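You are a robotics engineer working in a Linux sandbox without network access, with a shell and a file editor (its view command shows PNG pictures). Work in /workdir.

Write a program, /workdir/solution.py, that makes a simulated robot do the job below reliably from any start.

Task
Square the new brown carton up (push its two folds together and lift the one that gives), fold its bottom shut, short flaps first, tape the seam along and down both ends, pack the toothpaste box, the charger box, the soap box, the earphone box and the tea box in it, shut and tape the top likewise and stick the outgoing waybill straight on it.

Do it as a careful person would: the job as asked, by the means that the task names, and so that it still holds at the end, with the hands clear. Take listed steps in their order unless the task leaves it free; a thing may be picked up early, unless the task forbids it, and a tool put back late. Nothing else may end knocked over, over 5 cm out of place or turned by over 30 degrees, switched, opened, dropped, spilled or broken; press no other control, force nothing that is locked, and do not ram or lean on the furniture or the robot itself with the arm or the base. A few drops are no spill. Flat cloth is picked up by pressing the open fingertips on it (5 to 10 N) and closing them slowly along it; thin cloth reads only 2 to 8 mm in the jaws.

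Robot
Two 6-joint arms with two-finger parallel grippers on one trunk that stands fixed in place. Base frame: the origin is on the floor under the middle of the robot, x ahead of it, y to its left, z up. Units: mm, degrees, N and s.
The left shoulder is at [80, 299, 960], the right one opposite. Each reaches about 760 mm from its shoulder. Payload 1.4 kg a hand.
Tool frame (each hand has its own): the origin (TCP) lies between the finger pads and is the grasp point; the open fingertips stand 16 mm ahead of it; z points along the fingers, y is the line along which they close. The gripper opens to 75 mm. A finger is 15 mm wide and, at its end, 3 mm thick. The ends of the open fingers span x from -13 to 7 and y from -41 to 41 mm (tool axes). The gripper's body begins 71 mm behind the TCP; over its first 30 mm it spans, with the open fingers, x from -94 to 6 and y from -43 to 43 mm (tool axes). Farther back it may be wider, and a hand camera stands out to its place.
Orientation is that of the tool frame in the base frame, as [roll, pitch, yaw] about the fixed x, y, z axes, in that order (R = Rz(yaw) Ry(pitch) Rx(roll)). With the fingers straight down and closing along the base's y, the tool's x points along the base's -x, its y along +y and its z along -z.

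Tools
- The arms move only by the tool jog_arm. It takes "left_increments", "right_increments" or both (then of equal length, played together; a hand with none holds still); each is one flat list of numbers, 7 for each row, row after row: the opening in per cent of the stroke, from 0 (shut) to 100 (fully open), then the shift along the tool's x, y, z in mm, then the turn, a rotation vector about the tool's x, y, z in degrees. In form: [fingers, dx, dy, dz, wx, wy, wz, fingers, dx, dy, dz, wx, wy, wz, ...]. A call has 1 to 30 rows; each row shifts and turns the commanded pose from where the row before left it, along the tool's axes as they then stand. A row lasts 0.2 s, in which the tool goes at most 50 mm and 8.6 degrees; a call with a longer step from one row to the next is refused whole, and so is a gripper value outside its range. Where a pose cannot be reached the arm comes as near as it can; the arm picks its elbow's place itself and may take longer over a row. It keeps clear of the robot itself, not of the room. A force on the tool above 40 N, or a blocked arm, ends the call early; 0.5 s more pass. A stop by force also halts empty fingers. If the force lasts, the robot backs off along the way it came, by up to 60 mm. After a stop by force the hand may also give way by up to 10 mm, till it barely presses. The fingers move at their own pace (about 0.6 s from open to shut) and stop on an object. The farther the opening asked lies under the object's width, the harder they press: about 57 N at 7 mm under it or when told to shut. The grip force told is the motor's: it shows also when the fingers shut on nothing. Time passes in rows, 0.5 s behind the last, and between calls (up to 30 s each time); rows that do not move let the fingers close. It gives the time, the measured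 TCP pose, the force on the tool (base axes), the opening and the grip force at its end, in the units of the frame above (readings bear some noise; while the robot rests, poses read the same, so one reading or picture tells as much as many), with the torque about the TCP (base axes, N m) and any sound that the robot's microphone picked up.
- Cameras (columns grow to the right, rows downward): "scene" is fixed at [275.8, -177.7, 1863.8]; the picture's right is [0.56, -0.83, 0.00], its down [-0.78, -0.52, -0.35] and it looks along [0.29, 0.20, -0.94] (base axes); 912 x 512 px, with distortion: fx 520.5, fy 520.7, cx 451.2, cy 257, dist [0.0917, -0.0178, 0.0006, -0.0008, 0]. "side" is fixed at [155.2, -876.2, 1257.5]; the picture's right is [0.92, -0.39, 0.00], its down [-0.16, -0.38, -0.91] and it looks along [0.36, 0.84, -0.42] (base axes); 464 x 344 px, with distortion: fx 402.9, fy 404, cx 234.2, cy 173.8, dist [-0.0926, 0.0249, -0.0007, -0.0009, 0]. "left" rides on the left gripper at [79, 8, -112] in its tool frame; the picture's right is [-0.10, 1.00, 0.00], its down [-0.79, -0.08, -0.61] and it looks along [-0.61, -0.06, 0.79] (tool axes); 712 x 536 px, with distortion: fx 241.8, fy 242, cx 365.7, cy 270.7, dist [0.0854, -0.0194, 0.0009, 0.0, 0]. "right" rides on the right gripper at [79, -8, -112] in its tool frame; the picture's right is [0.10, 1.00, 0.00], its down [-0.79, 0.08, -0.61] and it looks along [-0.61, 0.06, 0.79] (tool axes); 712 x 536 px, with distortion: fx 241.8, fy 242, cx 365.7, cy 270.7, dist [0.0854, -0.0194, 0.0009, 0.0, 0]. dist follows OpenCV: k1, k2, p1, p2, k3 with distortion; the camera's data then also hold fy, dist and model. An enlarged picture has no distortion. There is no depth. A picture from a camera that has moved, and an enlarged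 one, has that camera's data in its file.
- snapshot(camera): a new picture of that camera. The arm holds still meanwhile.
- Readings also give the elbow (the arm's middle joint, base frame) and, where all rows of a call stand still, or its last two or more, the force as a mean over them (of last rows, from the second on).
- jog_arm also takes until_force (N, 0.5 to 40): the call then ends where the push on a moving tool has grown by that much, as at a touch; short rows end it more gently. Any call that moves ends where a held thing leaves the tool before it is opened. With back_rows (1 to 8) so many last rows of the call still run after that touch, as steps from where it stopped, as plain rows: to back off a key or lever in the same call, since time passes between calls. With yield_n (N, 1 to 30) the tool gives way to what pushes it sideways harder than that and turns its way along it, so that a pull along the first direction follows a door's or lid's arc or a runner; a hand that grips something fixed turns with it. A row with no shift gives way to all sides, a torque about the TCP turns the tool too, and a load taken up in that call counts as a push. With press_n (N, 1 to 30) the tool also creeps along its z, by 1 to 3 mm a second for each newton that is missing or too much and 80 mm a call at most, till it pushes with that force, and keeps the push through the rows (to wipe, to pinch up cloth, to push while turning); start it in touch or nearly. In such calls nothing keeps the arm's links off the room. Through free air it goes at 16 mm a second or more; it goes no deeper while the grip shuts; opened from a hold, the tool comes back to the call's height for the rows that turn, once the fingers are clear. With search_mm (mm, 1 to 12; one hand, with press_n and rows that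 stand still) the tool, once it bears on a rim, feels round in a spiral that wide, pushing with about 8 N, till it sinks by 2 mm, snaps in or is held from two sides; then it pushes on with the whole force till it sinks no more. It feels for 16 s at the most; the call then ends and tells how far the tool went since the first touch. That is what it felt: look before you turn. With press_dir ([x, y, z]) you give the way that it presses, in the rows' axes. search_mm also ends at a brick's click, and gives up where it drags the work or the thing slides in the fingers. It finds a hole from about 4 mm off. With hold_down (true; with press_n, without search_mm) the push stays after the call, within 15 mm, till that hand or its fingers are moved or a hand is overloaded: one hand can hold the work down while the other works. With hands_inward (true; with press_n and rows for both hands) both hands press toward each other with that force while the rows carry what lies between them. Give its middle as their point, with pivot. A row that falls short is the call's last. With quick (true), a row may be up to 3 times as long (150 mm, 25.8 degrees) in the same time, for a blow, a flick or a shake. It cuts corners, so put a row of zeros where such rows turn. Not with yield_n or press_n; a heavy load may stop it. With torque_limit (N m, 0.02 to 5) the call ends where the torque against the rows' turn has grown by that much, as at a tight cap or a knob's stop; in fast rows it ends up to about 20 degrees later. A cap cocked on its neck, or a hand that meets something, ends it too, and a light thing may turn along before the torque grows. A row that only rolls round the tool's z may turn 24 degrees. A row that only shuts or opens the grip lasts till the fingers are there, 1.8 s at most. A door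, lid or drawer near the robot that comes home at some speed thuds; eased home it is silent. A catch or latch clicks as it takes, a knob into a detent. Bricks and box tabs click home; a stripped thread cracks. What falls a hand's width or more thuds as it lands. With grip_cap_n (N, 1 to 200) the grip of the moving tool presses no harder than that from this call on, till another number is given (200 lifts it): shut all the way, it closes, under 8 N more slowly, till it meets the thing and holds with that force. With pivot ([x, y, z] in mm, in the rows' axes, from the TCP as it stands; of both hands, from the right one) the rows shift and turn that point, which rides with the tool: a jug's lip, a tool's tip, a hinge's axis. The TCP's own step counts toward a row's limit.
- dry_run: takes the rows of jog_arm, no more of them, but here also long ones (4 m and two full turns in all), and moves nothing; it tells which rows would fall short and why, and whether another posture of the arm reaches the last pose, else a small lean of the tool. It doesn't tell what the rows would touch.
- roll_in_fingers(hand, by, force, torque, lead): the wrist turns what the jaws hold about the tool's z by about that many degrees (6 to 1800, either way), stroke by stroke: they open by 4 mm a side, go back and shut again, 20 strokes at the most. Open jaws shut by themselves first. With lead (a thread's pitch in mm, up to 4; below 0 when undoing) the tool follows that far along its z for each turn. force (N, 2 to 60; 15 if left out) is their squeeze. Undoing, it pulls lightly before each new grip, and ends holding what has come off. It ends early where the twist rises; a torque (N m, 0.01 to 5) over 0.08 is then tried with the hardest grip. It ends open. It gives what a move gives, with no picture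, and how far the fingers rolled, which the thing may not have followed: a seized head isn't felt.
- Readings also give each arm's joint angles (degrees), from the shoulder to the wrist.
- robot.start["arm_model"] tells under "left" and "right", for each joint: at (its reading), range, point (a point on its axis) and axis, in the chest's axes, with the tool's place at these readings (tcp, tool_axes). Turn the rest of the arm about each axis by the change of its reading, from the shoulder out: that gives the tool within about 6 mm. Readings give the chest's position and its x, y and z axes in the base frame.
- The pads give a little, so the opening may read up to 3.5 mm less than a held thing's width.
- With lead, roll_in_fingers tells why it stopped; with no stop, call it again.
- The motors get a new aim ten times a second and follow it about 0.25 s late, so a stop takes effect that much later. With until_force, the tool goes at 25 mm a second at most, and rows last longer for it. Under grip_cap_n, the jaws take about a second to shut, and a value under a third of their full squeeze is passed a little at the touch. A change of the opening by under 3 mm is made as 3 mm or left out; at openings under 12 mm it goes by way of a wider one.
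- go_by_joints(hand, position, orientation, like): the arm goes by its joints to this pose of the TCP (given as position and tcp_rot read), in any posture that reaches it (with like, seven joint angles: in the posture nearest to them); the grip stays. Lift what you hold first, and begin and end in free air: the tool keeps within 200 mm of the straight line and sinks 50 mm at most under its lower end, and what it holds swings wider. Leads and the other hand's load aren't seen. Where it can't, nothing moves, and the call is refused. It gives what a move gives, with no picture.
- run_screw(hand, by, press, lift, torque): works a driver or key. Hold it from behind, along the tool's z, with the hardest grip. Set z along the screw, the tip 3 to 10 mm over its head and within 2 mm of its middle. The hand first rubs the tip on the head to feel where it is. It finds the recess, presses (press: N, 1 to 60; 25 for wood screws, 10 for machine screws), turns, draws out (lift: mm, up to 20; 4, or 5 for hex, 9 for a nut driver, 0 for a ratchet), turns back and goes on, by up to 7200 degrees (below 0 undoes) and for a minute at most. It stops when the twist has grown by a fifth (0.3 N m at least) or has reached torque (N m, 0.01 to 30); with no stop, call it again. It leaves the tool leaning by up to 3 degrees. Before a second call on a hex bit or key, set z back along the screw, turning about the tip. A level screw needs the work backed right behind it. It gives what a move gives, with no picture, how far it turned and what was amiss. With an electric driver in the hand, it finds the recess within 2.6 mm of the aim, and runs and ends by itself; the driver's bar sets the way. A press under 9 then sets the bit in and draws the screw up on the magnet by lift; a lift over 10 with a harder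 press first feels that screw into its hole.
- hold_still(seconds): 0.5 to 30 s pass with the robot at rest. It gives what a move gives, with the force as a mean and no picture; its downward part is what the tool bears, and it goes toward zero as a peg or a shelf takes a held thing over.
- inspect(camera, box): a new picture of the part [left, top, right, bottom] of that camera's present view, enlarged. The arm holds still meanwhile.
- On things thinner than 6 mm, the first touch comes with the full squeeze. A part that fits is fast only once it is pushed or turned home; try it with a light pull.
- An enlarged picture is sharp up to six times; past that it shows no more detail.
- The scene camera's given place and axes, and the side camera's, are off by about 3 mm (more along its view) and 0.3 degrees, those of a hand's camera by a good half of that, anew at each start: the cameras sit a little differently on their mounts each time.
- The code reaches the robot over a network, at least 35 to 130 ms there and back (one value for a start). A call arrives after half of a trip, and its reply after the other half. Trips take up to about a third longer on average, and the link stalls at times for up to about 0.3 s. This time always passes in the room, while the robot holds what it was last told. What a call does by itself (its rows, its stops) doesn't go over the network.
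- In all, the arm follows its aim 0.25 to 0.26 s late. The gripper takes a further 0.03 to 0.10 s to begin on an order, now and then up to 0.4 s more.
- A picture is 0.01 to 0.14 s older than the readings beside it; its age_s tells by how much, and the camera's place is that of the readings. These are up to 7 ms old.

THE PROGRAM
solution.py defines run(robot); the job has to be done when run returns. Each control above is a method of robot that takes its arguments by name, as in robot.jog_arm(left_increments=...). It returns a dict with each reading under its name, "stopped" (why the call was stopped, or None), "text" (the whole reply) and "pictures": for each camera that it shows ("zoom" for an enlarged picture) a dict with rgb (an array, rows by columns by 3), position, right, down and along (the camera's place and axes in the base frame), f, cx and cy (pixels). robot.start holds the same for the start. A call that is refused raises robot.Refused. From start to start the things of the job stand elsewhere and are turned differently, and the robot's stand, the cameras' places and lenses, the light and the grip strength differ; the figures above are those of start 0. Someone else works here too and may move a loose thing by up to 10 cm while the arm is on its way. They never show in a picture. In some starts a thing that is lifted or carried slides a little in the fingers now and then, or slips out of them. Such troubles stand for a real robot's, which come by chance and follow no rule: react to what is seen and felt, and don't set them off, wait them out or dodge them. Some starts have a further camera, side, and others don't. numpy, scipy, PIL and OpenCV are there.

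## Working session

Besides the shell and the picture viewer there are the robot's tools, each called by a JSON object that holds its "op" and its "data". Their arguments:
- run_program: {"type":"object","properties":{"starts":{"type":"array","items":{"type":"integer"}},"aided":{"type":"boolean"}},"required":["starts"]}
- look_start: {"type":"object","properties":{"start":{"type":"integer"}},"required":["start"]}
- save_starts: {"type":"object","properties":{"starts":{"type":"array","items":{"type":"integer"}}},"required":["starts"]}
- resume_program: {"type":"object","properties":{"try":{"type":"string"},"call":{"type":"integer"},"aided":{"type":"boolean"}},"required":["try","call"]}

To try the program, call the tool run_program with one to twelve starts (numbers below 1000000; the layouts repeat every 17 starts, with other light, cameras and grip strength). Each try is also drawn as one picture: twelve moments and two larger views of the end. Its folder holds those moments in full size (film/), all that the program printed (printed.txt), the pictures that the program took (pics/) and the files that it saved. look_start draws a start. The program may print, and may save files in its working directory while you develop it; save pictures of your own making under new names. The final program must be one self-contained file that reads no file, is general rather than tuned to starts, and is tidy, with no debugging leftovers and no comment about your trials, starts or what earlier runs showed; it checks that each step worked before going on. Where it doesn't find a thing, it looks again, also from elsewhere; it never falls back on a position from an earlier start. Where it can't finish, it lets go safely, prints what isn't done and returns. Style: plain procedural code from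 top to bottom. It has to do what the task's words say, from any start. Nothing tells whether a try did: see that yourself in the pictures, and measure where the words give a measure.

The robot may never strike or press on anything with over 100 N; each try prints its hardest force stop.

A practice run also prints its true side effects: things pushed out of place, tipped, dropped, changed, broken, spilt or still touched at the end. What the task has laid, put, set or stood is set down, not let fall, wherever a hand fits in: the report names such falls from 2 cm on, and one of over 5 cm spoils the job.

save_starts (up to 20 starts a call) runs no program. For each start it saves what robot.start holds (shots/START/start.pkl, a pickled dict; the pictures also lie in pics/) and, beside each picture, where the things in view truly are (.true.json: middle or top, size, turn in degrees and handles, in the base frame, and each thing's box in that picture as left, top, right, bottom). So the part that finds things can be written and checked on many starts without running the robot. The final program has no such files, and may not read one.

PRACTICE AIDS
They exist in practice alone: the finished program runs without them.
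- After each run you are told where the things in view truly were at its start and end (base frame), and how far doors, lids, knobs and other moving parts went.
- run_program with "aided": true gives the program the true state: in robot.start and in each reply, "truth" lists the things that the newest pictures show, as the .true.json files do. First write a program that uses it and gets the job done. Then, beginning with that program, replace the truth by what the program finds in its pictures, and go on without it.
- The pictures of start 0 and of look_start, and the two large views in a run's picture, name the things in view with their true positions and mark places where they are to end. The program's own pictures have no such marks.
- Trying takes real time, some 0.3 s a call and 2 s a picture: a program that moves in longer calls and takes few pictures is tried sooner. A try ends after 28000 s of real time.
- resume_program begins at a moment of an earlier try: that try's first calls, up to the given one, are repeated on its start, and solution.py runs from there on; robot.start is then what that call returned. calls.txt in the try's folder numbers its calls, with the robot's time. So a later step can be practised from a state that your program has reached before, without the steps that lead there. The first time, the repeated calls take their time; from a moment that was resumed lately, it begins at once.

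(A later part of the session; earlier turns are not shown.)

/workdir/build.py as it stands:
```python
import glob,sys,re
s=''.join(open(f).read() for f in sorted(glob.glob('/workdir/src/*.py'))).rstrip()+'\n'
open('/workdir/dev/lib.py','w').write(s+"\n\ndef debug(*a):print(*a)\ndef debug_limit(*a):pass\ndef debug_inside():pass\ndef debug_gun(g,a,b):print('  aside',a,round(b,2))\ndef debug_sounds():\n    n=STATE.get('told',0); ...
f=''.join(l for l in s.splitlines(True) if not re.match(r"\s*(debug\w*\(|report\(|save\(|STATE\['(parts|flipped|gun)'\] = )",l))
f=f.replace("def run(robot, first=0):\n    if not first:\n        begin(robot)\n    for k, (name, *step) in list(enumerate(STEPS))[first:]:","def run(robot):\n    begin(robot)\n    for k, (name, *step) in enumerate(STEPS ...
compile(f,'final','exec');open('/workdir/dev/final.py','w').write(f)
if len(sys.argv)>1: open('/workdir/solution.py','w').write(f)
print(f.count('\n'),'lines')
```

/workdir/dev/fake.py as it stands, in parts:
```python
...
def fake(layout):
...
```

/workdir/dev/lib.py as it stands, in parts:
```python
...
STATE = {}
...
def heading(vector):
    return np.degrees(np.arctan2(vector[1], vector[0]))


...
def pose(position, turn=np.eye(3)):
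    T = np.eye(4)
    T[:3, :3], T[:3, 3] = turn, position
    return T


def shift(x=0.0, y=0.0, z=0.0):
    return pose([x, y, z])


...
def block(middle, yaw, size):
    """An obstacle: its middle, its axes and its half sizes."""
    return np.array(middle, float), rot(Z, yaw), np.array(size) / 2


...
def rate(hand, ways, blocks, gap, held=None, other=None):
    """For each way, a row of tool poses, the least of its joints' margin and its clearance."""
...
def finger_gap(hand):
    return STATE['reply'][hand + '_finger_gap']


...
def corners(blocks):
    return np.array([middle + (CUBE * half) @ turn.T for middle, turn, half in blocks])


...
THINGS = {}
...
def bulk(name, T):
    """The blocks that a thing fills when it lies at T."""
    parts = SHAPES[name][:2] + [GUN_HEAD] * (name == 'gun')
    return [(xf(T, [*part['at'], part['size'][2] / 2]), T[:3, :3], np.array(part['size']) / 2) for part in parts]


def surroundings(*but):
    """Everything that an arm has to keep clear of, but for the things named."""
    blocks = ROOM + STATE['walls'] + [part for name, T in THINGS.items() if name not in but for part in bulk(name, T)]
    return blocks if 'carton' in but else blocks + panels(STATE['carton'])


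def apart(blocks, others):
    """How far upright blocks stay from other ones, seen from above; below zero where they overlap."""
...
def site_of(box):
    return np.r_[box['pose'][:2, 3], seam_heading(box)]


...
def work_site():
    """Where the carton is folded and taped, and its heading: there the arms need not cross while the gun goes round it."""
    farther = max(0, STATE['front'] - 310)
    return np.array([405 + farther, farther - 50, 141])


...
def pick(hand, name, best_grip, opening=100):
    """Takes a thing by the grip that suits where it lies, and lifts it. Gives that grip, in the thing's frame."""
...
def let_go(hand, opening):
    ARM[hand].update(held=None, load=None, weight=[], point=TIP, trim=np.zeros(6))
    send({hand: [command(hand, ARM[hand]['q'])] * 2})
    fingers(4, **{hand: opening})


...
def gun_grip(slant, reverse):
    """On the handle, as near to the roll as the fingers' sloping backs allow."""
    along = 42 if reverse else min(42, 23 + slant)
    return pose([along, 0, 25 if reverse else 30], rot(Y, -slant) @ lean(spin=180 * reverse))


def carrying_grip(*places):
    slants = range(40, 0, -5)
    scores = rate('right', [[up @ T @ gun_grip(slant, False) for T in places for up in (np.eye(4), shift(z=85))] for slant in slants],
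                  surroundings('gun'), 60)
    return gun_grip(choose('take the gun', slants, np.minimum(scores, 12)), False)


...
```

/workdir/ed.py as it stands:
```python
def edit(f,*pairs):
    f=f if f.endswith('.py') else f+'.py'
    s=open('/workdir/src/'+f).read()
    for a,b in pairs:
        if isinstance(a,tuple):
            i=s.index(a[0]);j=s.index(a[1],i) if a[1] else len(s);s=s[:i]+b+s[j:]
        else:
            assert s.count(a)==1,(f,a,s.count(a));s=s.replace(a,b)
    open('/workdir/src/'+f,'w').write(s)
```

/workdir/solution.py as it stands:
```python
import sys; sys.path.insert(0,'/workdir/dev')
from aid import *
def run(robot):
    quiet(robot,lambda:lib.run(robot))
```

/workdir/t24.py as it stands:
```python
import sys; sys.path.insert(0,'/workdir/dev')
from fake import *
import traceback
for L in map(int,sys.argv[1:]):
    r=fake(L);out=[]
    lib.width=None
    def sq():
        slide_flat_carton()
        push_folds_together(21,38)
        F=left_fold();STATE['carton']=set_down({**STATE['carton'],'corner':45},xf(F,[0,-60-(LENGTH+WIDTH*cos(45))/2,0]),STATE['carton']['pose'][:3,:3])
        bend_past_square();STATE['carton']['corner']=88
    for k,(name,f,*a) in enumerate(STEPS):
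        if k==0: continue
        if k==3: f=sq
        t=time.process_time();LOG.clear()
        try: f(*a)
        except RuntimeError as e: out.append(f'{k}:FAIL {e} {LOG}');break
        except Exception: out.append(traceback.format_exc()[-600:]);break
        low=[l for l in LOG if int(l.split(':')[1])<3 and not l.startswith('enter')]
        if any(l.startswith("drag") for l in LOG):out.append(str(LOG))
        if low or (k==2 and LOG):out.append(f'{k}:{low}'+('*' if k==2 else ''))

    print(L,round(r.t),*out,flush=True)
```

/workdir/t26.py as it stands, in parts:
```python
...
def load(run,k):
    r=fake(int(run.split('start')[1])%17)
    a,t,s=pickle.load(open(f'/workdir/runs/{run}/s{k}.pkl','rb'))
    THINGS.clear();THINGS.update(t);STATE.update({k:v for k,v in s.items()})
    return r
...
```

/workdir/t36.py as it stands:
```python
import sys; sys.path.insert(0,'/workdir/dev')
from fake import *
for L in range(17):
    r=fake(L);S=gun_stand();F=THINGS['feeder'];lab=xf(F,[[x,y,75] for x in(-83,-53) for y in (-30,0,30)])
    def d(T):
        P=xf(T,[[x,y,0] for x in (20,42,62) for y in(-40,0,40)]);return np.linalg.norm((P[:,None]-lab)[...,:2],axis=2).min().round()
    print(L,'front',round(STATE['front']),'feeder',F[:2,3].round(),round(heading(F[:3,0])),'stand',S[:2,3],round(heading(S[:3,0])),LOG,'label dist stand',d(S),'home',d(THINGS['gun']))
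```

```bash
cd /workdir && cat > t37.py <<'EOF'
import sys; sys.path.insert(0,'/workdir/dev')
from fake import *
r=fake(int(sys.argv[1]))
site = work_site();print(site,STATE['walls'],THINGS['gun'][:2,3],heading(THINGS['gun'][:3,0]))
box = [block([*site[:2] - [10, 8], TABLE], site[2], [LENGTH + 50, WIDTH + 50, 320])]
feeder = bulk('feeder', THINGS['feeder'])
places = [pose([x, y, TABLE], rot(Z, yaw)) for x in range(220, 621, 10) for y in range(-580, -139, 20) for yaw in (*range(-110, -39, 10), *range(10, 111, 10))]
S=[]
for grip, later in ((carrying_grip(THINGS['gun']), []), (gun_grip(0, True), box), (gun_grip(20, True), box)):
    S.append(rate('right', [[T @ grip, shift(z=85) @ T @ grip] for T in places], surroundings('gun') + later, 60))
S=np.array(S);out=[]
for k in np.flatnonzero(S.min(0)>-2):
    blocks = bulk('gun', places[k]);x, y, _ = corners(blocks).reshape(-1, 3).T
    fr = [(xf(places[k], 42 * X), places[k][:3, :3], np.array([50, 70, 0]))]
    c=np.r_[S[:,k],apart(blocks,box),apart(blocks,feeder),8+apart(fr,feeder[1:])/3,x.min() - STATE['front'] + 20, y.min() - THINGS['feeder'][1, 3] + 80]
    out.append((c.min(),places[k][:2,3],round(heading(places[k][:3,0])),c.round()))
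for o in sorted(out,key=lambda o:-o[0])[:25]:print(*o[1:])
EOF
python t37.py 16
```

```text
[405 -50 141] [(array([ 500.,  698., 1000.]), array([[1., 0., 0.],
       [0., 1., 0.],
       [0., 0., 1.]]), array([750., 150., 500.])), (array([ 174.,  548., 1021.]), array([[1., 0., 0.],
       [0., 1., 0.],
       [0., 0., 1.]]), array([130.,  60.,  25.])), (array([914.3,  26.4, 872.2]), array([[ 0.9, -0. ,  0.5],
       [ 0. ,  1. ,  0. ],
       [-0.5,  0. ,  0.9]]), array([ 50., 212., 170.]))] [ 364. -260.] 0.0
[ 340. -400.] 50 [42. 12. 27. 21. 15.  6.  6. 28.]
[ 340. -380.] 50 [43.  6. 21.  5. 28. 10.  6. 48.]
[ 350. -420.] 60 [38. 30. 35.  8. 10.  4. 24.  3.]
[ 350. -400.] 50 [35. 11. 25. 14.  7.  3. 16. 28.]
[ 360. -400.] 60 [30. 20. 29.  3. 17.  4. 34. 23.]
[ 340. -420.] 50 [40. 17. 32. 36.  2.  5.  6.  8.]
[ 370. -400.] 60 [21. 11. 19. 10. 15.  2. 44. 23.]
[ 360. -420.] 60 [30. 20. 29. 16.  1.  1. 34.  3.]
[ 360. -400.] 50 [27. 10. 24.  8.  2.  1. 26. 28.]
[ 340. -420.] 60 [39. 32. 36.  0. 19.  7. 14.  3.]
[ 560. -220.] -60 [ 35.  11.   1.  31.  -1.  21. 234.  30.]
[ 380. -400.] 60 [13.  3.  9.  5.  6. -1. 54. 23.]
[ 350. -380.] 50 [37.  6. 19. -1. 22.  7. 16. 48.]
[ 570. -240.] -60 [ 37.  -0.  15.  51.  -2.  17. 244.  10.]
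[ 370. -420.] 60 [21. 11. 19. 23. -3. -2. 44.  3.]
[ 370. -400.] 50 [19.  9. 21.  2. -3. -2. 36. 28.]
[ 390. -420.] 70 [ 3. -1. -0. -2.  5. -4. 54.  0.]
[ 390. -400.] 60 [ 5. -1. -0.  0. -3. -4. 64. 23.]
[ 330. -420.] 50 [41. 19. 34. 34. 10.  8. -4.  8.]
[ 330. -400.] 50 [42. 13. 28. 21. 22.  8. -4. 28.]
[ 330. -380.] 50 [44.  7. 22.  8. 35. 12. -4. 48.]
[ 330. -360.] 50 [42.  1. 16. -4. 48. 17. -4. 68.]
[ 380. -420.] 60 [13.  3.  9. 23. -4. -5. 54.  3.]
[ 350. -400.] 60 [38. 26. 37. -5. 20.  7. 24. 23.]
[ 350. -420.] 50 [35. 16. 30. 30. -6.  1. 16.  8.]
```

View /workdir/shots/16/pics/000_scene.png

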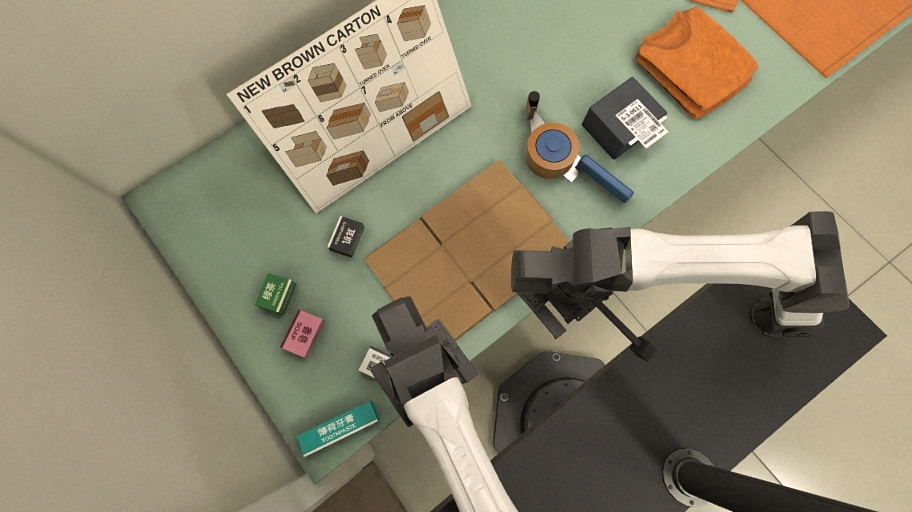

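```bash
cd /workdir && cat > e1.py <<'EOF'
from ed import edit
edit('j_tape',("x.min() - STATE['front'] + 20, y.min()","x.min() - STATE['front'] + 45, y.min()"),
("8 + apart(fingers_room, feeder[1:]) / 3","5 + apart(fingers_room, feeder[1:]) / 3"),
("for x in range(220, 561, 20) for y in range(-480, -139, 20)\n              for yaw in (*range(-110, -39, 10), *range(40, 111, 10))]","for x in range(220, 561, 10) for y in range(-480, -139, 20)\n              for yaw in (*range(-110, -39, 10), *range(40, 111, 10))]"),
("carrying_grip(THINGS['gun'], goal), 90)","carrying_grip(THINGS['gun'], goal), 75)"),
("pick('right', 'gun', best_grip, 90)","pick('right', 'gun', best_grip, 75)"))
edit('i_pick',("    let_go(hand, 90)\n","    let_go(hand, min(90, finger_gap(hand) / 0.75 + 40))\n"))
EOF
python e1.py && python build.py && python t36.py && time python t24.py 16 0 2 10 1 9
```

```text
2446 lines
0 front 312 feeder [ 579. -435.] 21 stand [ 340. -440.] 50 ['take:12', 'turn:24'] label dist stand 82.0 home 133.0
1 front 260 feeder [ 573. -395.] -5 stand [ 330. -400.] 50 ['take:12', 'turn:15'] label dist stand 90.0 home 83.0
2 front 308 feeder [ 416. -387.] 3 stand [ 550. -360.] 80 ['take:12', 'turn:20'] label dist stand 155.0 home 106.0
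3 front 220 feeder [ 347. -493.] -4 stand [ 490. -480.] 70 ['take:12', 'turn:26'] label dist stand 164.0 home 139.0
4 front 224 feeder [ 421. -427.] 12 stand [ 550. -360.] 80 ['take:12', 'turn:19'] label dist stand 168.0 home 91.0
5 front 172 feeder [ 376. -455.] 0 stand [ 520. -440.] 70 ['take:-0', 'turn:26'] label dist stand 167.0 home 68.0
6 front 272 feeder [ 389. -490.] 7 stand [ 520. -300.] -90 ['take:12', 'turn:26'] label dist stand 181.0 home 113.0
7 front 180 feeder [ 506. -430.] -13 stand [ 260. -400.] 90 ['take:3', 'turn:23'] label dist stand 129.0 home 157.0
8 front 172 feeder [ 310. -364.] 5 stand [ 530. -360.] 70 ['take:-0', 'turn:22'] label dist stand 245.0 home 55.0
9 front 152 feeder [ 253. -442.] 4 stand [ 480. -440.] 60 ['take:-1', 'turn:26'] label dist stand 258.0 home 123.0
10 front 264 feeder [ 493. -441.] -1 stand [ 560. -240.] -70 ['take:12', 'turn:18'] label dist stand 142.0 home 111.0
11 front 220 feeder [ 391. -430.] 26 stand [ 540. -380.] 70 ['take:12', 'turn:23'] label dist stand 195.0 home 89.0
12 front 220 feeder [ 426. -505.] 0 stand [ 530. -300.] -80 ['take:12', 'turn:26'] label dist stand 167.0 home 61.0
13 front 264 feeder [ 414. -420.] 12 stand [ 550. -340.] 70 ['take:12', 'turn:22'] label dist stand 188.0 home 109.0
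14 front 216 feeder [ 426. -405.] 0 stand [ 550. -380.] 80 ['take:12', 'turn:17'] label dist stand 143.0 home 76.0
15 front 220 feeder [ 492. -475.] 5 stand [ 260. -280.] -90 ['take:12', 'turn:26'] label dist stand 153.0 home 113.0
16 front 304 feeder [ 526. -405.] 0 stand [ 320. -420.] 50 ['take:12', 'turn:11'] label dist stand 53.0 home 77.0
16 1252
0 1227
2 1210 ['drag:66', 'press:30', 'fetch:9', 'put:30', 'pack:6', 'enter:9', 'enter:11', 'enter:15', 'enter:15', 'enter:14', 'enter:14']
10 1250 2:[]* ['drag:68', 'press:30', 'fetch:9', 'put:30', 'pack:6', 'enter:9', 'enter:11', 'enter:15', 'enter:15', 'enter:14', 'enter:14'] ['drag:68', 'press:29', 'fetch:12', 'put:30', 'pack:9', 'enter:5', 'enter:5', 'enter:16', 'enter:16', 'enter:15', 'enter:14']
1 1175
9 1240 1:['take:-1', 'take:-1'] 2:[]* ['drag:58', 'press:15', 'fetch:13', 'put:30', 'pack:10', 'enter:9', 'enter:11', 'enter:16', 'enter:15', 'enter:15', 'enter:14'] 20:['take:-1']/workdir/dev/lib.py:428: UserWarning: Gimbal lock detected. Setting third angle to zero since it is not possible to uniquely determine all angles.
  reply = note(STATE['robot'].jog_arm(**increments, **options))

real	2m31.860s
user	2m30.317s
sys	0m1.078s
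```

```bash
cd /workdir && sed -n 470,484p runs/129_start83/log.txt | cut -c1-220; echo; sed -n 90,104p runs/129_start86/log.txt | cut -c1-260; echo; sed -n 8,24p runs/129_start84/log.txt | cut -c1-200; echo; sed -n 356,396p runs/129_start84/log.txt | cut -c1-160; sed -n 1,120p src/h_flaps.py
```

```text
  label [-1.6  0.3  1.2 -0.1] 0.98 0.94
press on the label 42 74
  found [410.  36.] 45.5 90.2 [90. 90. 90. 90. 90. 90. 90. 90.] 1.0
rest th 90.2 [413  40 802] az 46 xz -0 Z [  0   0 100] fl [91 90 90 90] [ 1  2 -1] [-2 -1  2] give 6 3
  label [ 0.9 -1.3 -0.1  0.8] 1.0 0.98
saved s22 at 1660.5
STEP 22 rub the waybill down
  label [ 1.  -1.3 -0.1  0.9] 1.0 0.98
hold the carton 35 11
press on the label 42 74
cut short: 19 stopped in row 11 (right hand): the arm was blocked (hand on something outside); the commanded pose is now the measured one
again: stopped in row 11 (right hand): the arm was blocked (hand on something outside); the commanded pose is now the measured one
  found [410.  36.] 45.4 90.4 [90. 90. 90. 90. 90. 90. 90. 90.] 1.0
rest th 90.2 [413  40 802] az 46 xz -0 Z [  0   0 100] fl [91 90 90 90] [1 7 1] [-1  0  4] give 8 2
  label [ 0.9 -1.3 -0.1  0.9] 1.0 0.98

flap 1 36 th 87.4 [375 -64 876] az 143 xz -0 Z [  0   0 100] fl [92 48  0  0] [ 0 -2  0] [-11   2  -9] give 11 34
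flap 1 49 th 87.4 [375 -64 876] az 143 xz -0 Z [  0   0 100] fl [92 55  0  0] [ 0 -1  0] [-7 -1 -5] give 10 28
flap 1 62 th 87.4 [375 -64 876] az 143 xz -0 Z [  0   0 100] fl [92 66  0  0] [ 0 -1 -1] [-3 -3 -2] give 15 21
flap 1 75 th 87.4 [375 -64 876] az 143 xz -0 Z [  0   0 100] fl [92 79  0  0] [ 0  0 -1] [-2 -3 -1] give 24 12
flap 1 88 th 87.5 [375 -64 876] az 143 xz -0 Z [  0   0 100] fl [92 91  0  0] [ 0  0 -1] [ 1 -4  1] give 34 15
flap 1 101 th 87.4 [376 -63 876] az 143 xz -0 Z [  0   0 100] fl [ 92 112   0   0] [ 1  1 -1] [ 4 -4 -3] give 44 17
flap 1 114 th 88.5 [378 -63 876] az 143 xz -0 Z [  0   0 100] fl [ 92 120   0   0] [ 0  1 -1] [ 8 -5  2] give 54 18
flap 1 127 th 92.4 [383 -66 876] az 144 xz -0 Z [  0   0 100] fl [ 92 134   0   0] [-1  2 -2] [16 -1  3] give 61 20
flap 1 127 th 92.4 [383 -66 876] az 144 xz -0 Z [  0   0 100] fl [ 92 134   0   0] [-1  2 -2] [10 -2 -2] give 60 15
cut short: 6 stopped in row 2 (left hand): the arm was blocked; the commanded pose is now the measured one
again: stopped in row 2 (left hand): the arm was blocked; the commanded pose is now the measured one
cut short: 8 ['left hand out of reach, approached as far as the arm can: row 12 (row 12: joint 4 at its end (1 is at the shoulder); short by 11.0 mm and 2.0 degrees)']
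  found [435. -98.] 144.9 91.6 [90.  0.  0.  0.  0.  0.  0.  0.] 0.95
rest th 91.0 [429 -94 876] az 145 xz 0 Z [  0   0 100] fl [91 77  0  0] [-1 -1  0] [ 2 -2 -1] give 1 7
fold a flap 15 (np.int64(33), np.int64(14))

take the gun 12 40
  near gun 0.61 [1. 0.] 0
  alike 0.8 463.0
  alike 0.86 26.0
  gap 21.8 [-1.1  1.7 -1.9]
cut short: 75 stopped in row 9 (right hand): the held thing left the tool; the commanded pose is now the measured one
again: stopped in row 9 (right hand): the held thing left the tool; the commanded pose is now the measured one
  found [502.  32.] 89.4 4.3 [0. 0. 0. 0. 0. 0. 0. 0.] 0.95
rest th 90.0 [482  48 804] az 111 xz 38 Z [-84  -9 -54] fl [0 0 0 0] [-2  0 -1] [-2  0 -1] give 4 5
take the gun 9 10
turn the gun 7 2089
  near gun 0.67 [-8. -4.] -9
take the gun 9 40
  near gun 0.58 [ 3. -1.] 1
  alike 0.77 509.0
  alike 0.65 14.0
  gap 21.8 [16.9 -9.8  8. ]

saved s15 at 1599.0
STEP 15 pack the tea box
  near tea box 0.67 [2. 1.] -1
  near tea box 0.66 [-1.  1.] -1
drag a box 68 8
press on a box 30 33
  near tea box 0.69 [ 5. -0.] 1
  near tea box 0.68 [ 0. -2.] 0
fetch a box 11 (1, 58)
  near tea box 0.67 [1. 2.] 0
  alike 0.98 464.0
again pick
  near tea box 0.68 [-1.  1.] 0
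fetch a box 11 (0, 58)
  near tea box 0.67 [ 1. -1.] 0
again pick
  near tea box 0.68 [-1.  1.] 0
fetch a box 11 (0, 58)
  near tea box 0.66 [ 2. -1.] 0
again pick
  near tea box 0.69 [-2.  1.] 1
fetch a box 11 (0, 58)
  near tea box 0.68 [ 1. -1.] 0
again pick
  near tea box 0.69 [-1.  1.] -1
fetch a box 11 (0, 58)
  near tea box 0.67 [ 2. -1.] 0
again pick
  near tea box 0.69 [-1.  1.] -1
fetch a box 11 (1, 123)
  near tea box 0.68 [ 2. -3.] 1
  gap 48.6 [-2.3  0.3 -8.6]
put a box down 30 195
  near tea box 0.63 [2. 0.] 0
pack a box 2 (0, 39)
  near tea box 0.62 [ 1. -1.] 0
  alike 0.93 262.0
  alike 0.71 156.0
  gap 48.1 [4.4 0.6 1.2]
above th 91.8 [432 -71 802] az 143 xz -0 Z [  0   0 100] fl [-1 -2  1  0] [ 1 -1 10] [-6  2 -1] give 15 0
in th 91.8 [432 -71 803] az 143 xz 0 Z [  0   0 100] fl [-1 -2  1  0] [ 15 -16  34] [-6  2 -1] give 43 0


# ---------------------------------------------------------------- folding the flaps
# A style of folding is the hand's rotation and the point of it that pushes.

FLEX = 0.7      # mm by which fingers and card give for each N, unseen by the motors
FOLDER = ('left', 'right', 'right', 'left')
PUSH_SPOTS = ((0, 58), (-8, 58), (-10, 58), (0, 58))
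OVERBENT = 146


def touching(k, style, fold, force=0):
    """The pose in which the hand rests on a flap that is folded thus, and its push."""
    box = STATE['carton']
    frame = box['pose'] @ flap_frame(k, fold, box['corner'])
    return on_face(frame @ shift(0, -FLEX * force), style[0], PUSH_SPOTS[k], style[1]), -force * frame[:3, 1]


def on_flap(k, style, fold, force=0):
    T, push = touching(k, style, fold, force)
    return eased(FOLDER[k], T, style[1]), push


def folding_ways(k, last):
    """The styles in which a flap can be folded this far, the folds and poses that they pass, and their scores.

    Past square the shut fingers push. Otherwise the upper one of the open fingers does, and the lower one ends on the wall.
    """
    box, hand = STATE['carton'], FOLDER[k]
    wall = (box['pose'] @ wall_frame(k))[:3, :3]
    if last == OVERBENT:
        styles = [(lean(heading(-wall[:, 1]), tilt, spin + half), TIP)
                  for tilt in range(-20, 41, 10) for spin in range(-30, 31, 10) for half in (0, 180)]
    else:
        styles = [(wall @ rot(X, -tilt) @ rot(Y, slant) @ axes(-Z, flip * Y), TIP - 39 * flip * Y)
                  for tilt in (32, 38) for slant in range(-40, 41, 10) for flip in (1, -1)]
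    folds, gap = [-22, 20, *np.arange(last, 45, -20)[::-1]], 75 * (last != OVERBENT)
    ways = np.array([eased(hand, [touching(k, style, fold)[0] for fold in folds], style[1]) for style in styles])
    states = [surroundings('carton') + panels(with_folds(box, [k], max(fold, 0))) for fold in folds]
    if k == 1 and gap:
        states[-1] += [panels(with_folds(box, [3], fold))[7] for fold in (30, 60)]
    scores = [rate(hand, ways[:, j:j + 1], state, gap) for j, state in enumerate(states)]
    return styles, folds, ways, np.min(scores + [clearance(hand, posture(hand, ways[:, -1]), panels(box)[k:k + 1], 0) + 12], 0)


def pinching(held, grip, bend):
    return STATE['carton']['pose'] @ flap_frame(held, bend) @ grip


def brace(k, fold):
    """The unbraced carton would shear under the first push; leaning the pinched flap in presses its free end on the table."""
    return np.interp(fold, (30, 80), (18, 8)) * (k == 0)


def beside(hand, ways, others):
    """A score for how far each way stays from the other arm; a soft arm is told to go well beyond where it stands."""
    gaps = np.min([clearance(hand, q, [], 40, None, other) for q, other in zip(posture(hand, ways).transpose(1, 0, 2), others)], 0)
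    return np.minimum(gaps, gaps / 3)


def overall(*scores):
    """The least of these scores, with a little regard for the others."""
    scores = np.minimum(25, np.broadcast_arrays(*scores))
    return scores.min(0) + scores.sum(0) / 20


def push_flap(k, style, last, anchor):
    """Folds a flap step by step, going on only when the fingers have caught up. anchor gives the other hand's station."""
    hand, fold, stalls = FOLDER[k], 36, 0
    ARM[hand]['point'] = style[1]
    follow(10, **{hand: on_flap(k, style, 0)})
    for _ in range(20):
        push = on_flap(k, style, fold, 7.5 + 1.5 * (k > 1))
        follow(12, **{hand: push, other_hand(hand): anchor(fold, push[1] * [1, 1, 0])})
        report('flap %d %d' % (k, fold))
        _, lag, out = (off_aim(hand) - off_aim(other_hand(hand)) * [1, 1, 0]) @ (STATE['carton']['pose'] @ flap_frame(k, fold))[:3, :3]
        leeway = 4 * stalls * (fold > 130)
        caught_up = lag < 6 + 3 * (fold == 88) + leeway and out > -10 - leeway
        if caught_up and fold == last:
            STATE['carton'] = with_folds(STATE['carton'], [k], 90)
            return
        trim(hand, gain=0.7)
        trim(other_hand(hand), Z, 0.6, turning=False)
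        fold, stalls = min(last, fold + 13 * caught_up), stalls + (not caught_up and fold > 130)
    fail('a flap does not fold')


def flap_grips(s):
    return [pose([s, BOARD / 2, 56], rot(Y, slant) @ axes(-Z, flip * Y)) for slant in range(-70, 71, 5) for flip in (1, -1)]


def check_pinch(hand):
    if not 1 < finger_gap(hand) < 7:
        fail('the flap is not between the fingers')


def true_up():
    """Pinches both short flaps and twists the standing carton square; it has sagged while it lay."""
    for _ in range(3):
        box, ways = STATE['carton'], {}
        if box['corner'] > 85.5:
            return
        for k, hand in enumerate(HANDS):
            tries = np.array([[box['pose'] @ flap_frame(k, 0, corner) @ grip for corner in (box['corner'], 102, 90)] for grip in flap_grips(0)])
            tries = np.concatenate([lifted(hand, 45, tries[:, :1]), tries, lifted(hand, 45, tries[:, 2:])], 1)
            free = surroundings('carton') + panels(box)[6:8]
            ways[hand] = choose('pinch a short flap', tries, overall(rate(hand, tries, free, 45), 25 + 20 * tries[:, 1, 2, 2] ** 2 - 20))
        bring({hand: way[0] for hand, way in ways.items()}, 60)
        if carton_moved():
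            continue
        follow(12, **{hand: way[1] for hand, way in ways.items()})
        settle(*HANDS)
        fingers(5, left=0, right=0)
        report('pinched')
        for k in (2, 3):
            follow(8, 3, **{hand: way[k] for hand, way in ways.items()})
            report('twisted')
            wait(5 if k == 2 else 0.5)
        fingers(4, left=40, right=40)
        follow(15, **{hand: way[4] for hand, way in ways.items()})
```

```bash
cd /workdir && sed -n 120,224p src/h_flaps.py; cat pk.py; grep -n "saved s1[56]" runs/129_start84/log.txt; awk '$2>1640 && $2<1700' runs/129_start84/calls.txt | head -40; grep -c . runs/129_start84/trace.txt; head -3 runs/129_start84/trace.txt | cut -c1-300
```

```text
        follow(15, **{hand: way[4] for hand, way in ways.items()})
        STATE['carton'] = {**box, 'corner': 88}
        withdraw(corner=6)
    if STATE['carton']['corner'] < 83:
        fail('the carton does not stay square')


def fold_pinching(k, last, held, s, lock=0):
    """Folds a flap while the other hand holds the light carton by a standing flap, which it then bends in by `lock` over it."""
    box, hand = STATE['carton'], FOLDER[k]
    holder = other_hand(hand)
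    styles, folds, ways, scores = folding_ways(k, last)
    grips = flap_grips(s)
    standing = box['pose'] @ flap_frame(held, box['flaps'][held], box['corner'])
    free = surroundings('carton') + [panels(box)[4 + j] for j in range(4) if j != held]
    grip_scores = overall(rate(holder, [[lifted(holder, 45, standing @ grip), standing @ grip] for grip in grips], free, 45),
                          rate(holder, [[pinching(held, grip, bend) for bend in (brace(k, 0), lock / 2, lock)] for grip in grips], free, 4),
                          [40 * abs(grip[2, 2]) - 8 for grip in grips])
    pairs = [(i, j) for j in np.flatnonzero(grip_scores > -2) for i in np.argsort(-scores)[:25]]
    gaps = {j: beside(hand, ways, [as_obstacle(holder, posture(holder, pinching(held, grips[j], brace(k, fold) + lock * (fold == last))), 20)
                                   for fold in folds]) for j in {j for _, j in pairs}}
    i, j = choose('fold a flap', pairs, [overall(scores[i], grip_scores[j], gaps[j][i]) for i, j in pairs])
    debug('   apart', [round(scores[i]), round(grip_scores[j]), round(gaps[j][i])])
    style, grip = styles[i], grips[j]
    bring({hand: ways[i][0], holder: lifted(holder, 45, standing @ grip)}, {hand: 100 * (last != OVERBENT), holder: 60})
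    if carton_moved():
        return fold_pinching(k, last, held, s, lock)
    follow(12, **{holder: standing @ grip})
    settle(holder)
    fingers(5, **{holder: 0})
    report('pinched %.1f' % finger_gap(holder))
    check_pinch(holder)
    follow(8, 4, **{holder: (pinching(held, grip, brace(k, 0)), -5 * Z)})
    report('braced')
    STATE['carton'] = {**box, 'corner': 90}
    push_flap(k, style, last, lambda fold, push: (pinching(held, grip, brace(k, fold)), -push - 5 * Z))
    if lock:
        for bend in np.linspace(0, lock, 4)[1:]:
            follow(8, 3, **{holder: (pinching(held, grip, bend), -8 * Z)})
            trim(holder, Z, 0.6, turning=False)
            report('lock')
    pinch = pinching(held, grip, brace(k, last) + 0.55 * lock)
    if k < 2:
        wait(12)
        relax(hand)
        follow(12, 3, **{hand: off_flap(k, style, last), holder: pinch})
    relax(holder)
    follow(**{holder: pinch})
    fingers(4, **{holder: 30})
    follow(15, **{holder: [pinch @ shift(z=-35), lifted(holder, 25, pinch @ shift(z=-35))]})
    STATE['carton'] = with_folds(STATE['carton'], [held], 0.55 * lock)
    return style


def fold_pressing(k):
    """Folds a long flap and stays on it, while the other hand holds the carton where it has just folded one."""
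    hand = FOLDER[k]
    styles, folds, ways, scores = folding_ways(k, 88)
    gaps = beside(hand, ways, [other_arm(hand)] * len(folds))
    i = choose('fold a flap', range(len(styles)), overall(scores, gaps))
    debug('   apart', [round(scores[i]), round(gaps[i])])
    travel(hand, ways[i][0], surroundings(), 100)
    settle(hand)
    pressing = ARM[other_hand(hand)]['aim']
    push_flap(k, styles[i], 88, lambda fold, push: (pressing, -push - 11 * Z))
    return styles[i]


def off_flap(k, style, last):
    """The stations by which the fingers let a flap spring back and leave it."""
    return [on_flap(k, style, last - 25, 4), on_flap(k, style, 0.55 * last), lifted(FOLDER[k], 35, on_flap(k, style, 0.3 * last)[0])]


def withdraw(flaps=(), corner=1.0):
    for hand in HANDS:
        ARM[hand]['point'] = TIP
        park(hand)
    find_carton(flaps, corner)
    report('rest')


def fold_left_flap():
    """A short flap is bent far in, so that it stays down."""
    if STATE['carton']['flaps'][0] < 45:
        true_up()
    fold_pinching(0, OVERBENT, 1, 0)
    withdraw()


def fold_right_flap(packed):
    """Over the boxes there is no room to bend it far in; there the far long flap is leaned on it."""
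    fold_pinching(1, 92 if packed else OVERBENT, 3, -85, 62 * packed)
    withdraw((3,))


def fold_long_flaps():
    far = fold_pinching(3, 88, 2, -25)
    near = fold_pressing(2)
    follow(left=on_flap(3, far, 88, 12), right=on_flap(2, near, 88, 12))
    wait(10)
    for hand in HANDS:
        relax(hand)
    follow(12, left=off_flap(3, far, 90), right=off_flap(2, near, 90))
    STATE['carton'] = with_folds(STATE['carton'], (2, 3), 53)
    withdraw((2, 3))
import sys,os,glob
def pics(run):
    L=[l.split() for l in open(f'/workdir/runs/{run}/calls.txt')]
    C=[float(l[1]) for l in L if l[-1] in('snapshot','inspect')]
    P=sorted((f for f in os.listdir(f'/workdir/runs/{run}/pics') if f.endswith('png') and not f.startswith('000')),key=lambda f:int(f.split('_')[0]))
    return C,P
if __name__=='__main__':
    C,P=pics(sys.argv[1]);print(len(C),len(P))
    print(*[f'{t}:{p[:-4]}' for t,p in zip(C,P) if float(sys.argv[2])<=t<=float(sys.argv[3])])
356:saved s15 at 1599.0
403:saved s16 at 1849.0
1261 1640.2 s jog_arm
1262 1641.5 s hold_still
1263 1641.6 s snapshot
1264 1643.1 s jog_arm
1265 1644.8 s jog_arm
1266 1647.6 s jog_arm
1267 1648.8 s hold_still
1268 1648.9 s snapshot
1269 1651.8 s jog_arm
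1270 1653.0 s hold_still
1271 1653.2 s snapshot
1272 1653.3 s snapshot
1273 1655.2 s jog_arm
1274 1656.1 s jog_arm
1275 1656.9 s jog_arm
1276 1657.8 s jog_arm
1277 1658.6 s jog_arm
1278 1659.8 s hold_still
1279 1660.0 s snapshot
1280 1661.5 s jog_arm
1281 1663.1 s jog_arm
1282 1665.8 s jog_arm
1283 1667.0 s hold_still
1284 1667.2 s snapshot
1285 1670.2 s jog_arm
1286 1671.5 s hold_still
1287 1671.6 s snapshot
1288 1671.8 s snapshot
1289 1673.5 s jog_arm
1290 1674.5 s jog_arm
1291 1675.3 s jog_arm
1292 1676.2 s jog_arm
1293 1677.1 s jog_arm
1294 1678.3 s hold_still
1295 1678.5 s snapshot
1296 1679.9 s jog_arm
1297 1681.6 s jog_arm
1298 1684.3 s jog_arm
1299 1685.5 s hold_still
1300 1685.7 s snapshot
1231
1.4 travel<survey<attempt l at [201 298 994] off [-2 -2  0] give 5 F [ 2 -1  2] gap 75.0
3.7 travel<survey<attempt r at [ 202 -301  993] off [-1 -1 -1] give 5 F [1 0 0] gap 75.0
8.2 travel<tour<survey l at [413 207 919] off [-2  1 -3] give 5 F [-3 -1  0] gap 75.0
```

```bash
cd /workdir && awk '$1>1630 && $1<1682' runs/129_start84/trace.txt | cut -c1-200; echo; awk '$1>1660.5 && $1<1680' runs/129_start83/trace.txt | cut -c1-220; echo;  awk '$1>20 && $1<125' runs/129_start84/trace.txt | tail -42 | cut -c1-200;  python pk.py 129_start84 1650 1680
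```

```text
1633.4 travel<pick<bring_near l at [640 375 850] off [ 4 -2 -5] give 6 F [-12  -5  -1] gap 74.8
1636.7 follow<reach_round<pick l at [640 377 809] off [ 3 -3 -8] give 6 F [-1 -2  2] gap 74.8
1637.6 settle<reach_round<pick l at [632 377 804] off [ -5  -2 -13] give 16 F [-9 -5 -1] gap 74.8
1638.5 settle<reach_round<pick l at [637 380 814] off [ 0  1 -4] give 21 F [14  5  0] gap 74.8
1639.4 settle<reach_round<pick l at [637 380 820] off [1 0 2] give 22 F [10  3 -2] gap 74.8
1640.2 settle<reach_round<pick l at [638 380 819] off [1 0 2] give 23 F [ 0  0 -1] gap 74.8
1643.1 follow<reach_round<pick l at [642 380 803] off [ 5  1 13] give 7 F [-11  -3   1] gap 74.8
1644.8 follow<pick<bring_near l at [638 380 862] off [1 0 7] give 23 F [10  4 -1] gap 74.8
1647.6 travel<look_from<find_thing l at [578 394 865] off [  4  -2 -12] give 17 F [6 2 0] gap 74.8
1651.8 travel<pick<bring_near l at [640 378 848] off [ 4 -3 -7] give 7 F [-5 -1  0] gap 74.8
1655.2 follow<reach_round<pick l at [640 377 805] off [  4  -3 -12] give 6 F [-12  -4   0] gap 74.8
1656.1 settle<reach_round<pick l at [627 375 795] off [-10  -4 -22] give 22 F [-4 -2 -1] gap 74.8
1656.9 settle<reach_round<pick l at [635 380 814] off [-2  0 -4] give 24 F [-6 -2 -1] gap 74.8
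1657.8 settle<reach_round<pick l at [636 380 819] off [-1  1  1] give 22 F [-8 -3 -2] gap 74.8
1658.6 settle<reach_round<pick l at [640 381 820] off [3 2 3] give 9 F [1 0 0] gap 74.8
1661.5 follow<reach_round<pick l at [638 380 798] off [2 0 8] give 6 F [-6 -2  1] gap 74.8
1663.1 follow<pick<bring_near l at [635 379 855] off [-1 -1  0] give 24 F [-5 -2 -3] gap 74.8
1665.8 travel<look_from<find_thing l at [578 393 865] off [  4  -3 -12] give 17 F [8 2 0] gap 74.8
1670.2 travel<pick<bring_near l at [641 379 850] off [ 5 -2 -5] give 7 F [-9 -3  0] gap 74.8
1673.5 follow<reach_round<pick l at [643 377 812] off [ 5 -2 -6] give 7 F [0 0 1] gap 74.8
1674.5 settle<reach_round<pick l at [630 375 790] off [ -8  -4 -28] give 22 F [-4 -3 -1] gap 74.8
1675.3 settle<reach_round<pick l at [633 378 805] off [ -5  -1 -12] give 24 F [-4 -2 -1] gap 74.8
1676.2 settle<reach_round<pick l at [637 379 822] off [-1  0  4] give 20 F [ 2  1 -1] gap 74.8
1677.1 settle<reach_round<pick l at [640 380 829] off [ 3  0 12] give 14 F [8 3 0] gap 74.8
1679.9 follow<reach_round<pick l at [647 381 814] off [ 9  1 24] give 8 F [-4  0  0] gap 74.8
1681.6 follow<pick<bring_near l at [642 380 876] off [ 5  0 22] give 19 F [10  3  1] gap 74.8

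1664.5 travel<bring<rub_label l at [468  41 888] off [1 1 0] give 6 F [-11   3  -1] gap 0.0
1667.7 travel<bring<rub_label r at [371 -60 885] off [-1 -4 -3] give 6 F [2 1 0] gap 0.0
1668.5 settle<bring<rub_label l at [468  41 887] off [ 1  1 -1] give 9 F [1 1 2] gap 0.0 | r at [372 -54 888] off [-1  2  0] give 7 F [ 0 -2  2] gap 0.0
1669.4 settle<bring<rub_label r at [371 -53 889] off [-1  3  1] give 5 F [-2 -1  1] gap 0.0
1670.2 settle<bring<rub_label r at [371 -55 888] off [-1  1  0] give 2 F [-2 -1  1] gap 0.0
1671.0 settle<bring<rub_label r at [373 -55 889] off [1 1 1] give 6 F [-2  0  1] gap 0.0
1674.5 follow<rub_label<attempt r at [382 -52 874] off [0 0 0] give 0 F [1 1 0] gap 0.0 CUT
1675.3 follow<back_off<recover l at [468  43 889] off [1 1 2] give 9 F [ 3 -1  1] gap 0.0
1676.7 follow<back_off<recover l at [471  64 920] off [1 3 4] give 6 F [-4  0 -3] gap 0.0
1678.0 follow<back_off<recover l at [469  66 943] off [0 4 2] give 4 F [ 7 -1  0] gap 0.0
1678.8 follow<back_off<recover r at [377 -56 866] off [-2 -2 -3] give 1 F [-4 -1  2] gap 0.0

23.6 travel<tour<survey l at [386 -31 885] off [-1  3  0] give 6 F [-2  8  0] gap 75.0
30.7 travel<tour<survey l at [452  70 877] off [-1  1 -2] give 5 F [ 7 -4  0] gap 75.0
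36.8 travel<tour<survey l at [504 168 886] off [-1  1  0] give 2 F [-9 -2  0] gap 75.0
39.6 travel<tour<survey l at [412 178 944] off [1 1 0] give 2 F [5 1 1] gap 75.0
44.9 travel<survey<attempt l at [202 301 994] off [-1  1  0] give 4 F [-2  0 -4] gap 75.0
48.8 travel<tour<survey r at [ 414 -140  919] off [-1  0 -3] give 4 F [ 0 -1  2] gap 75.0
51.6 travel<tour<survey r at [347 -76 927] off [-1  0  1] give 1 F [3 2 0] gap 75.0
55.7 travel<tour<survey r at [502 -64 916] off [-2  0  0] give 3 F [-9 -2 -1] gap 75.0
61.0 travel<tour<survey r at [321  13 931] off [ 0 -1 -3] give 5 F [2 5 0] gap 75.0
66.7 travel<tour<survey r at [453  -3 879] off [0 0 1] give 5 F [-4 -2  0] gap 75.0
73.6 travel<tour<survey r at [ 504 -182  896] off [-1  1  1] give 3 F [-5  1  0] gap 75.0
77.5 travel<tour<survey r at [ 403 -112  939] off [ 1  0 -1] give 2 F [ 6 -1  0] gap 75.0
81.9 travel<survey<attempt r at [ 203 -299  994] off [0 1 0] give 5 F [-2  2 -2] gap 75.0
89.8 travel<look_from<look_round r at [ 529 -426  960] off [2 1 0] give 4 F [-8  6 -2] gap 75.0
93.2 travel<look_from<look_round r at [ 608 -275  961] off [1 2 1] give 5 F [ 2 -1  0] gap 75.0
96.7 travel<look_from<look_round r at [ 604 -464  959] off [1 2 0] give 8 F [-4  3  0] gap 75.0
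100.8 travel<look_from<look_round l at [348 246 930] off [-1 -2 -2] give 6 F [-4  2 -1] gap 75.0
103.5 travel<look_from<look_round r at [ 644 -384  959] off [1 2 0] give 5 F [-9  2 -3] gap 75.0
107.0 travel<look_from<look_round r at [ 652 -181  886] off [ 0  1 -4] give 10 F [10  0 -2] gap 75.0
123.1 travel<park<survey l at [201 300 994] off [-2  0  0] give 4 F [ 4 -1  3] gap 75.0
661 661
1653.2:1301_left 1653.3:1302_scene 1660.0:1309_left 1667.2:1314_left 1671.6:1317_left 1671.8:1318_scene 1678.5:1325_left
```

```bash
cd /workdir && cat > e2.py <<'EOF'
import glob,pickle,numpy as np,sys
sys.path.insert(0,'dev')
import lib
for d in sorted(glob.glob('runs/1[12]*_start*')):
    o=[]
    for k in (5,6,7,8,11,13,16,19):
        try:a,t,s=pickle.load(open(f'{d}/s{k}.pkl','rb'))
        except Exception:continue
        site=np.array([max(405,s['front']+95),-50,141]);o.append(f"{k}:{(lib.site_of(s['carton'])-site).round().astype(int).tolist()}".replace(' ',''))
    if len(o)>4:print(d[5:],*o)
EOF
python e2.py; awk '$1>770 && $1<800' runs/129_start82/trace.txt | cut -c1-160 | grep -v settle | head -14
```

```text
111_start34 5:[14,-2,2] 6:[14,-3,3] 7:[9,0,1] 8:[11,-1,1] 11:[19,10,1] 13:[25,73,-79]
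113_start42 5:[-12,-10,0] 6:[-15,-9,2] 7:[-13,-12,3] 8:[-15,-10,4] 11:[4,1,0] 13:[4,1,0] 16:[4,1,0] 19:[8,4,2]
113_start45 5:[-9,1,0] 6:[-11,4,1] 7:[-10,5,1] 8:[-8,1,2] 11:[-2,0,0] 13:[-2,0,0] 16:[-1,2,1] 19:[1,8,1]
113_start46 5:[-15,-12,-1] 6:[-16,-12,1] 7:[-12,-13,2] 8:[-13,-12,3] 11:[-1,1,0]
113_start47 5:[-10,-9,0] 6:[-15,-5,1] 7:[-13,-8,2] 8:[-12,-11,3] 11:[2,2,-1] 13:[2,2,-1] 16:[2,2,-1] 19:[-4,22,0]
113_start48 5:[-19,-17,1] 6:[-27,-15,3] 7:[-24,-17,4] 8:[-23,-16,6] 11:[-4,0,0] 13:[-4,0,1] 16:[-2,0,1] 19:[-7,14,4]
113_start49 5:[5,12,0] 6:[3,14,1] 7:[7,11,3] 8:[7,9,4] 11:[0,-1,1] 13:[-1,0,1] 16:[-1,-1,2] 19:[4,9,3]
113_start57 5:[-12,-12,0] 6:[-15,-8,2] 7:[-12,-9,1] 8:[-14,-9,3] 11:[7,3,0]
118_start51 5:[-9,-14,1] 6:[-4,-16,4] 7:[0,-19,4] 8:[5,-18,5] 11:[7,2,0] 13:[19,-3,-3] 16:[23,-3,-4] 19:[29,12,-2]
118_start53 5:[-9,-13,-1] 6:[-7,-12,-1] 7:[-4,-13,0] 8:[-4,-15,1] 11:[1,-1,-1] 13:[6,4,-6] 16:[-5,-11,-11] 19:[17,-4,-19]
118_start54 5:[-18,-15,1] 6:[-20,-16,2] 7:[-18,-19,2] 8:[-17,-21,3] 11:[-6,-4,0] 13:[-2,0,-3] 16:[3,-2,-4] 19:[-3,13,-3]
118_start55 5:[-13,-11,-1] 6:[-20,-6,2] 7:[-16,-10,1] 8:[-14,-7,2] 11:[2,-1,0] 13:[4,4,-2] 16:[5,2,-3]
118_start56 5:[-21,-12,0] 6:[-24,-9,0] 7:[-19,-12,1] 8:[-18,-12,3] 11:[-8,-3,-1] 13:[-5,0,-3] 16:[-5,-3,-3] 19:[0,-6,-3]
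118_start59 5:[-10,-14,0] 6:[-8,-9,0] 7:[-1,-15,0] 8:[0,-15,0] 11:[2,0,-1] 13:[7,3,-4] 16:[8,3,-5] 19:[13,16,-3]
118_start60 5:[-14,-8,2] 6:[-23,-2,3] 7:[-20,-8,3] 8:[-20,-10,5] 11:[3,0,0]
123_start61 5:[-20,-7,0] 6:[-24,-5,1] 7:[-20,-6,2] 8:[-15,-6,3] 11:[1,1,1] 13:[4,2,1] 16:[6,3,1] 19:[7,20,2]
123_start62 5:[0,-1,0] 6:[-3,-3,0] 7:[-1,-5,0] 8:[-1,-8,1] 11:[4,1,0] 13:[0,5,0] 16:[0,6,-1] 19:[4,12,0]
123_start69 5:[-15,-10,0] 6:[-24,-7,2] 7:[-18,-10,3] 8:[-18,-10,4] 11:[-1,0,0] 13:[3,-3,0] 16:[3,-3,0] 19:[7,4,2]
123_start70 5:[-10,-11,1] 6:[-10,-9,2] 7:[-4,-11,3] 8:[-3,-14,4] 11:[1,-4,0] 13:[3,-1,0] 16:[5,1,0] 19:[10,6,1]
123_start74 5:[-6,0,0] 6:[-6,-2,3] 7:[-5,-8,2] 8:[-7,-9,3] 11:[3,2,-2] 13:[1,3,-1] 16:[1,3,-1] 19:[6,7,1]
123_start75 5:[-17,-18,1] 6:[-21,-18,2] 7:[-16,-19,2] 8:[-14,-20,4] 11:[3,-1,0] 13:[1,0,0] 16:[1,0,0] 19:[7,12,1]
123_start76 5:[-11,-10,0] 6:[-12,-10,1] 7:[-7,-12,1] 8:[-4,-12,2] 11:[2,3,0] 13:[3,2,0] 16:[3,3,0] 19:[6,17,3]
123_start77 5:[-10,-10,3] 6:[-14,-5,3] 7:[-12,-7,4] 8:[-8,-7,5] 11:[4,1,0] 13:[1,3,0] 16:[2,1,0] 19:[7,8,4]
129_start82 5:[-19,-10,1] 6:[-26,-8,3] 7:[-24,-13,3] 8:[-24,-11,5] 11:[-5,-4,1] 13:[-12,13,-3] 16:[-12,13,-3] 19:[-15,28,-3]
129_start83 5:[-6,-15,0] 6:[-8,-13,1] 7:[-2,-18,1] 8:[-2,-14,3] 11:[5,0,0] 13:[4,0,0] 16:[4,0,0] 19:[7,11,1]
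129_start84 5:[-9,-6,0] 6:[-8,-3,2] 7:[-1,-7,3] 8:[3,-9,5] 11:[1,-3,0] 13:[2,-3,0] 16:[16,-25,2] 19:[16,-21,4]
129_start85 5:[-9,-13,0] 6:[-6,-16,2] 7:[-2,-19,2] 8:[0,-20,4] 11:[8,-2,0] 13:[14,-5,-1] 16:[19,-8,-1] 19:[24,-1,0]
129_start86 5:[-19,-16,0] 6:[-21,-16,2] 7:[42,-55,4] 8:[45,-54,5] 11:[3,-2,0] 13:[2,-1,-1] 16:[3,0,-1] 19:[8,13,-1]
129_start87 5:[-7,-10,-1] 6:[-10,-7,0] 7:[-4,-6,-1] 8:[2,-7,1] 11:[7,3,0] 13:[10,7,0] 16:[11,9,-1] 19:[16,21,-2]
129_start88 5:[-17,-19,-1] 6:[-18,-16,1] 7:[-13,-21,0] 8:[-16,-23,0] 11:[-4,0,-1] 13:[-4,1,-1] 16:[-4,1,-1] 19:[0,3,-1]
129_start89 5:[-15,-16,0] 6:[-15,-16,1] 7:[-8,-16,1] 8:[-6,-16,4] 11:[2,0,0] 13:[2,1,1] 16:[4,1,0] 19:[14,19,-1]
773.5 follow<lower_in<pack_box l at [438 -45 902] off [-4 -2 -7] give 4 F [ 5 -5  1] gap 39.6
778.7 follow<lower_in<pack_box l at [465 -67 867] off [ 13 -16  29] give 9 F [ 5 -6  1] gap 39.6
780.0 follow<lower_in<pack_box l at [481 -80 853] off [ 29 -29  49] give 28 F [ 6 -7  7] gap 39.6
781.8 follow<lower_in<pack_box l at [484 -82 848] off [ 32 -31  74] give 52 F [ 1 -2 14] gap 39.6
785.9 follow<lower_in<pack_box l at [442 -40 901] off [ 0  4 -8] give 20 F [ 8 -9 -1] gap 39.6
788.0 follow<lower_in<pack_box l at [443 -41 851] off [-3  6 12] give 12 F [-7  7  1] gap 39.6
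792.4 follow<lower_in<pack_box l at [452 -49 834] off [ 6 -3 30] give 69 F [-1  0 22] gap 39.6
794.1 follow<lower_in<pack_box l at [451 -49 832] off [ 5 -2 58] give 97 F [-4  2 30] gap 39.6
798.2 follow<lower_in<pack_box l at [436 -37 905] off [-1  3 -4] give 15 F [ 1 -1 -2] gap 39.6
798.9 follow<back_off<recover l at [436 -36 910] off [0 0 5] give 2 F [ 8 -8  1] gap 39.6
```

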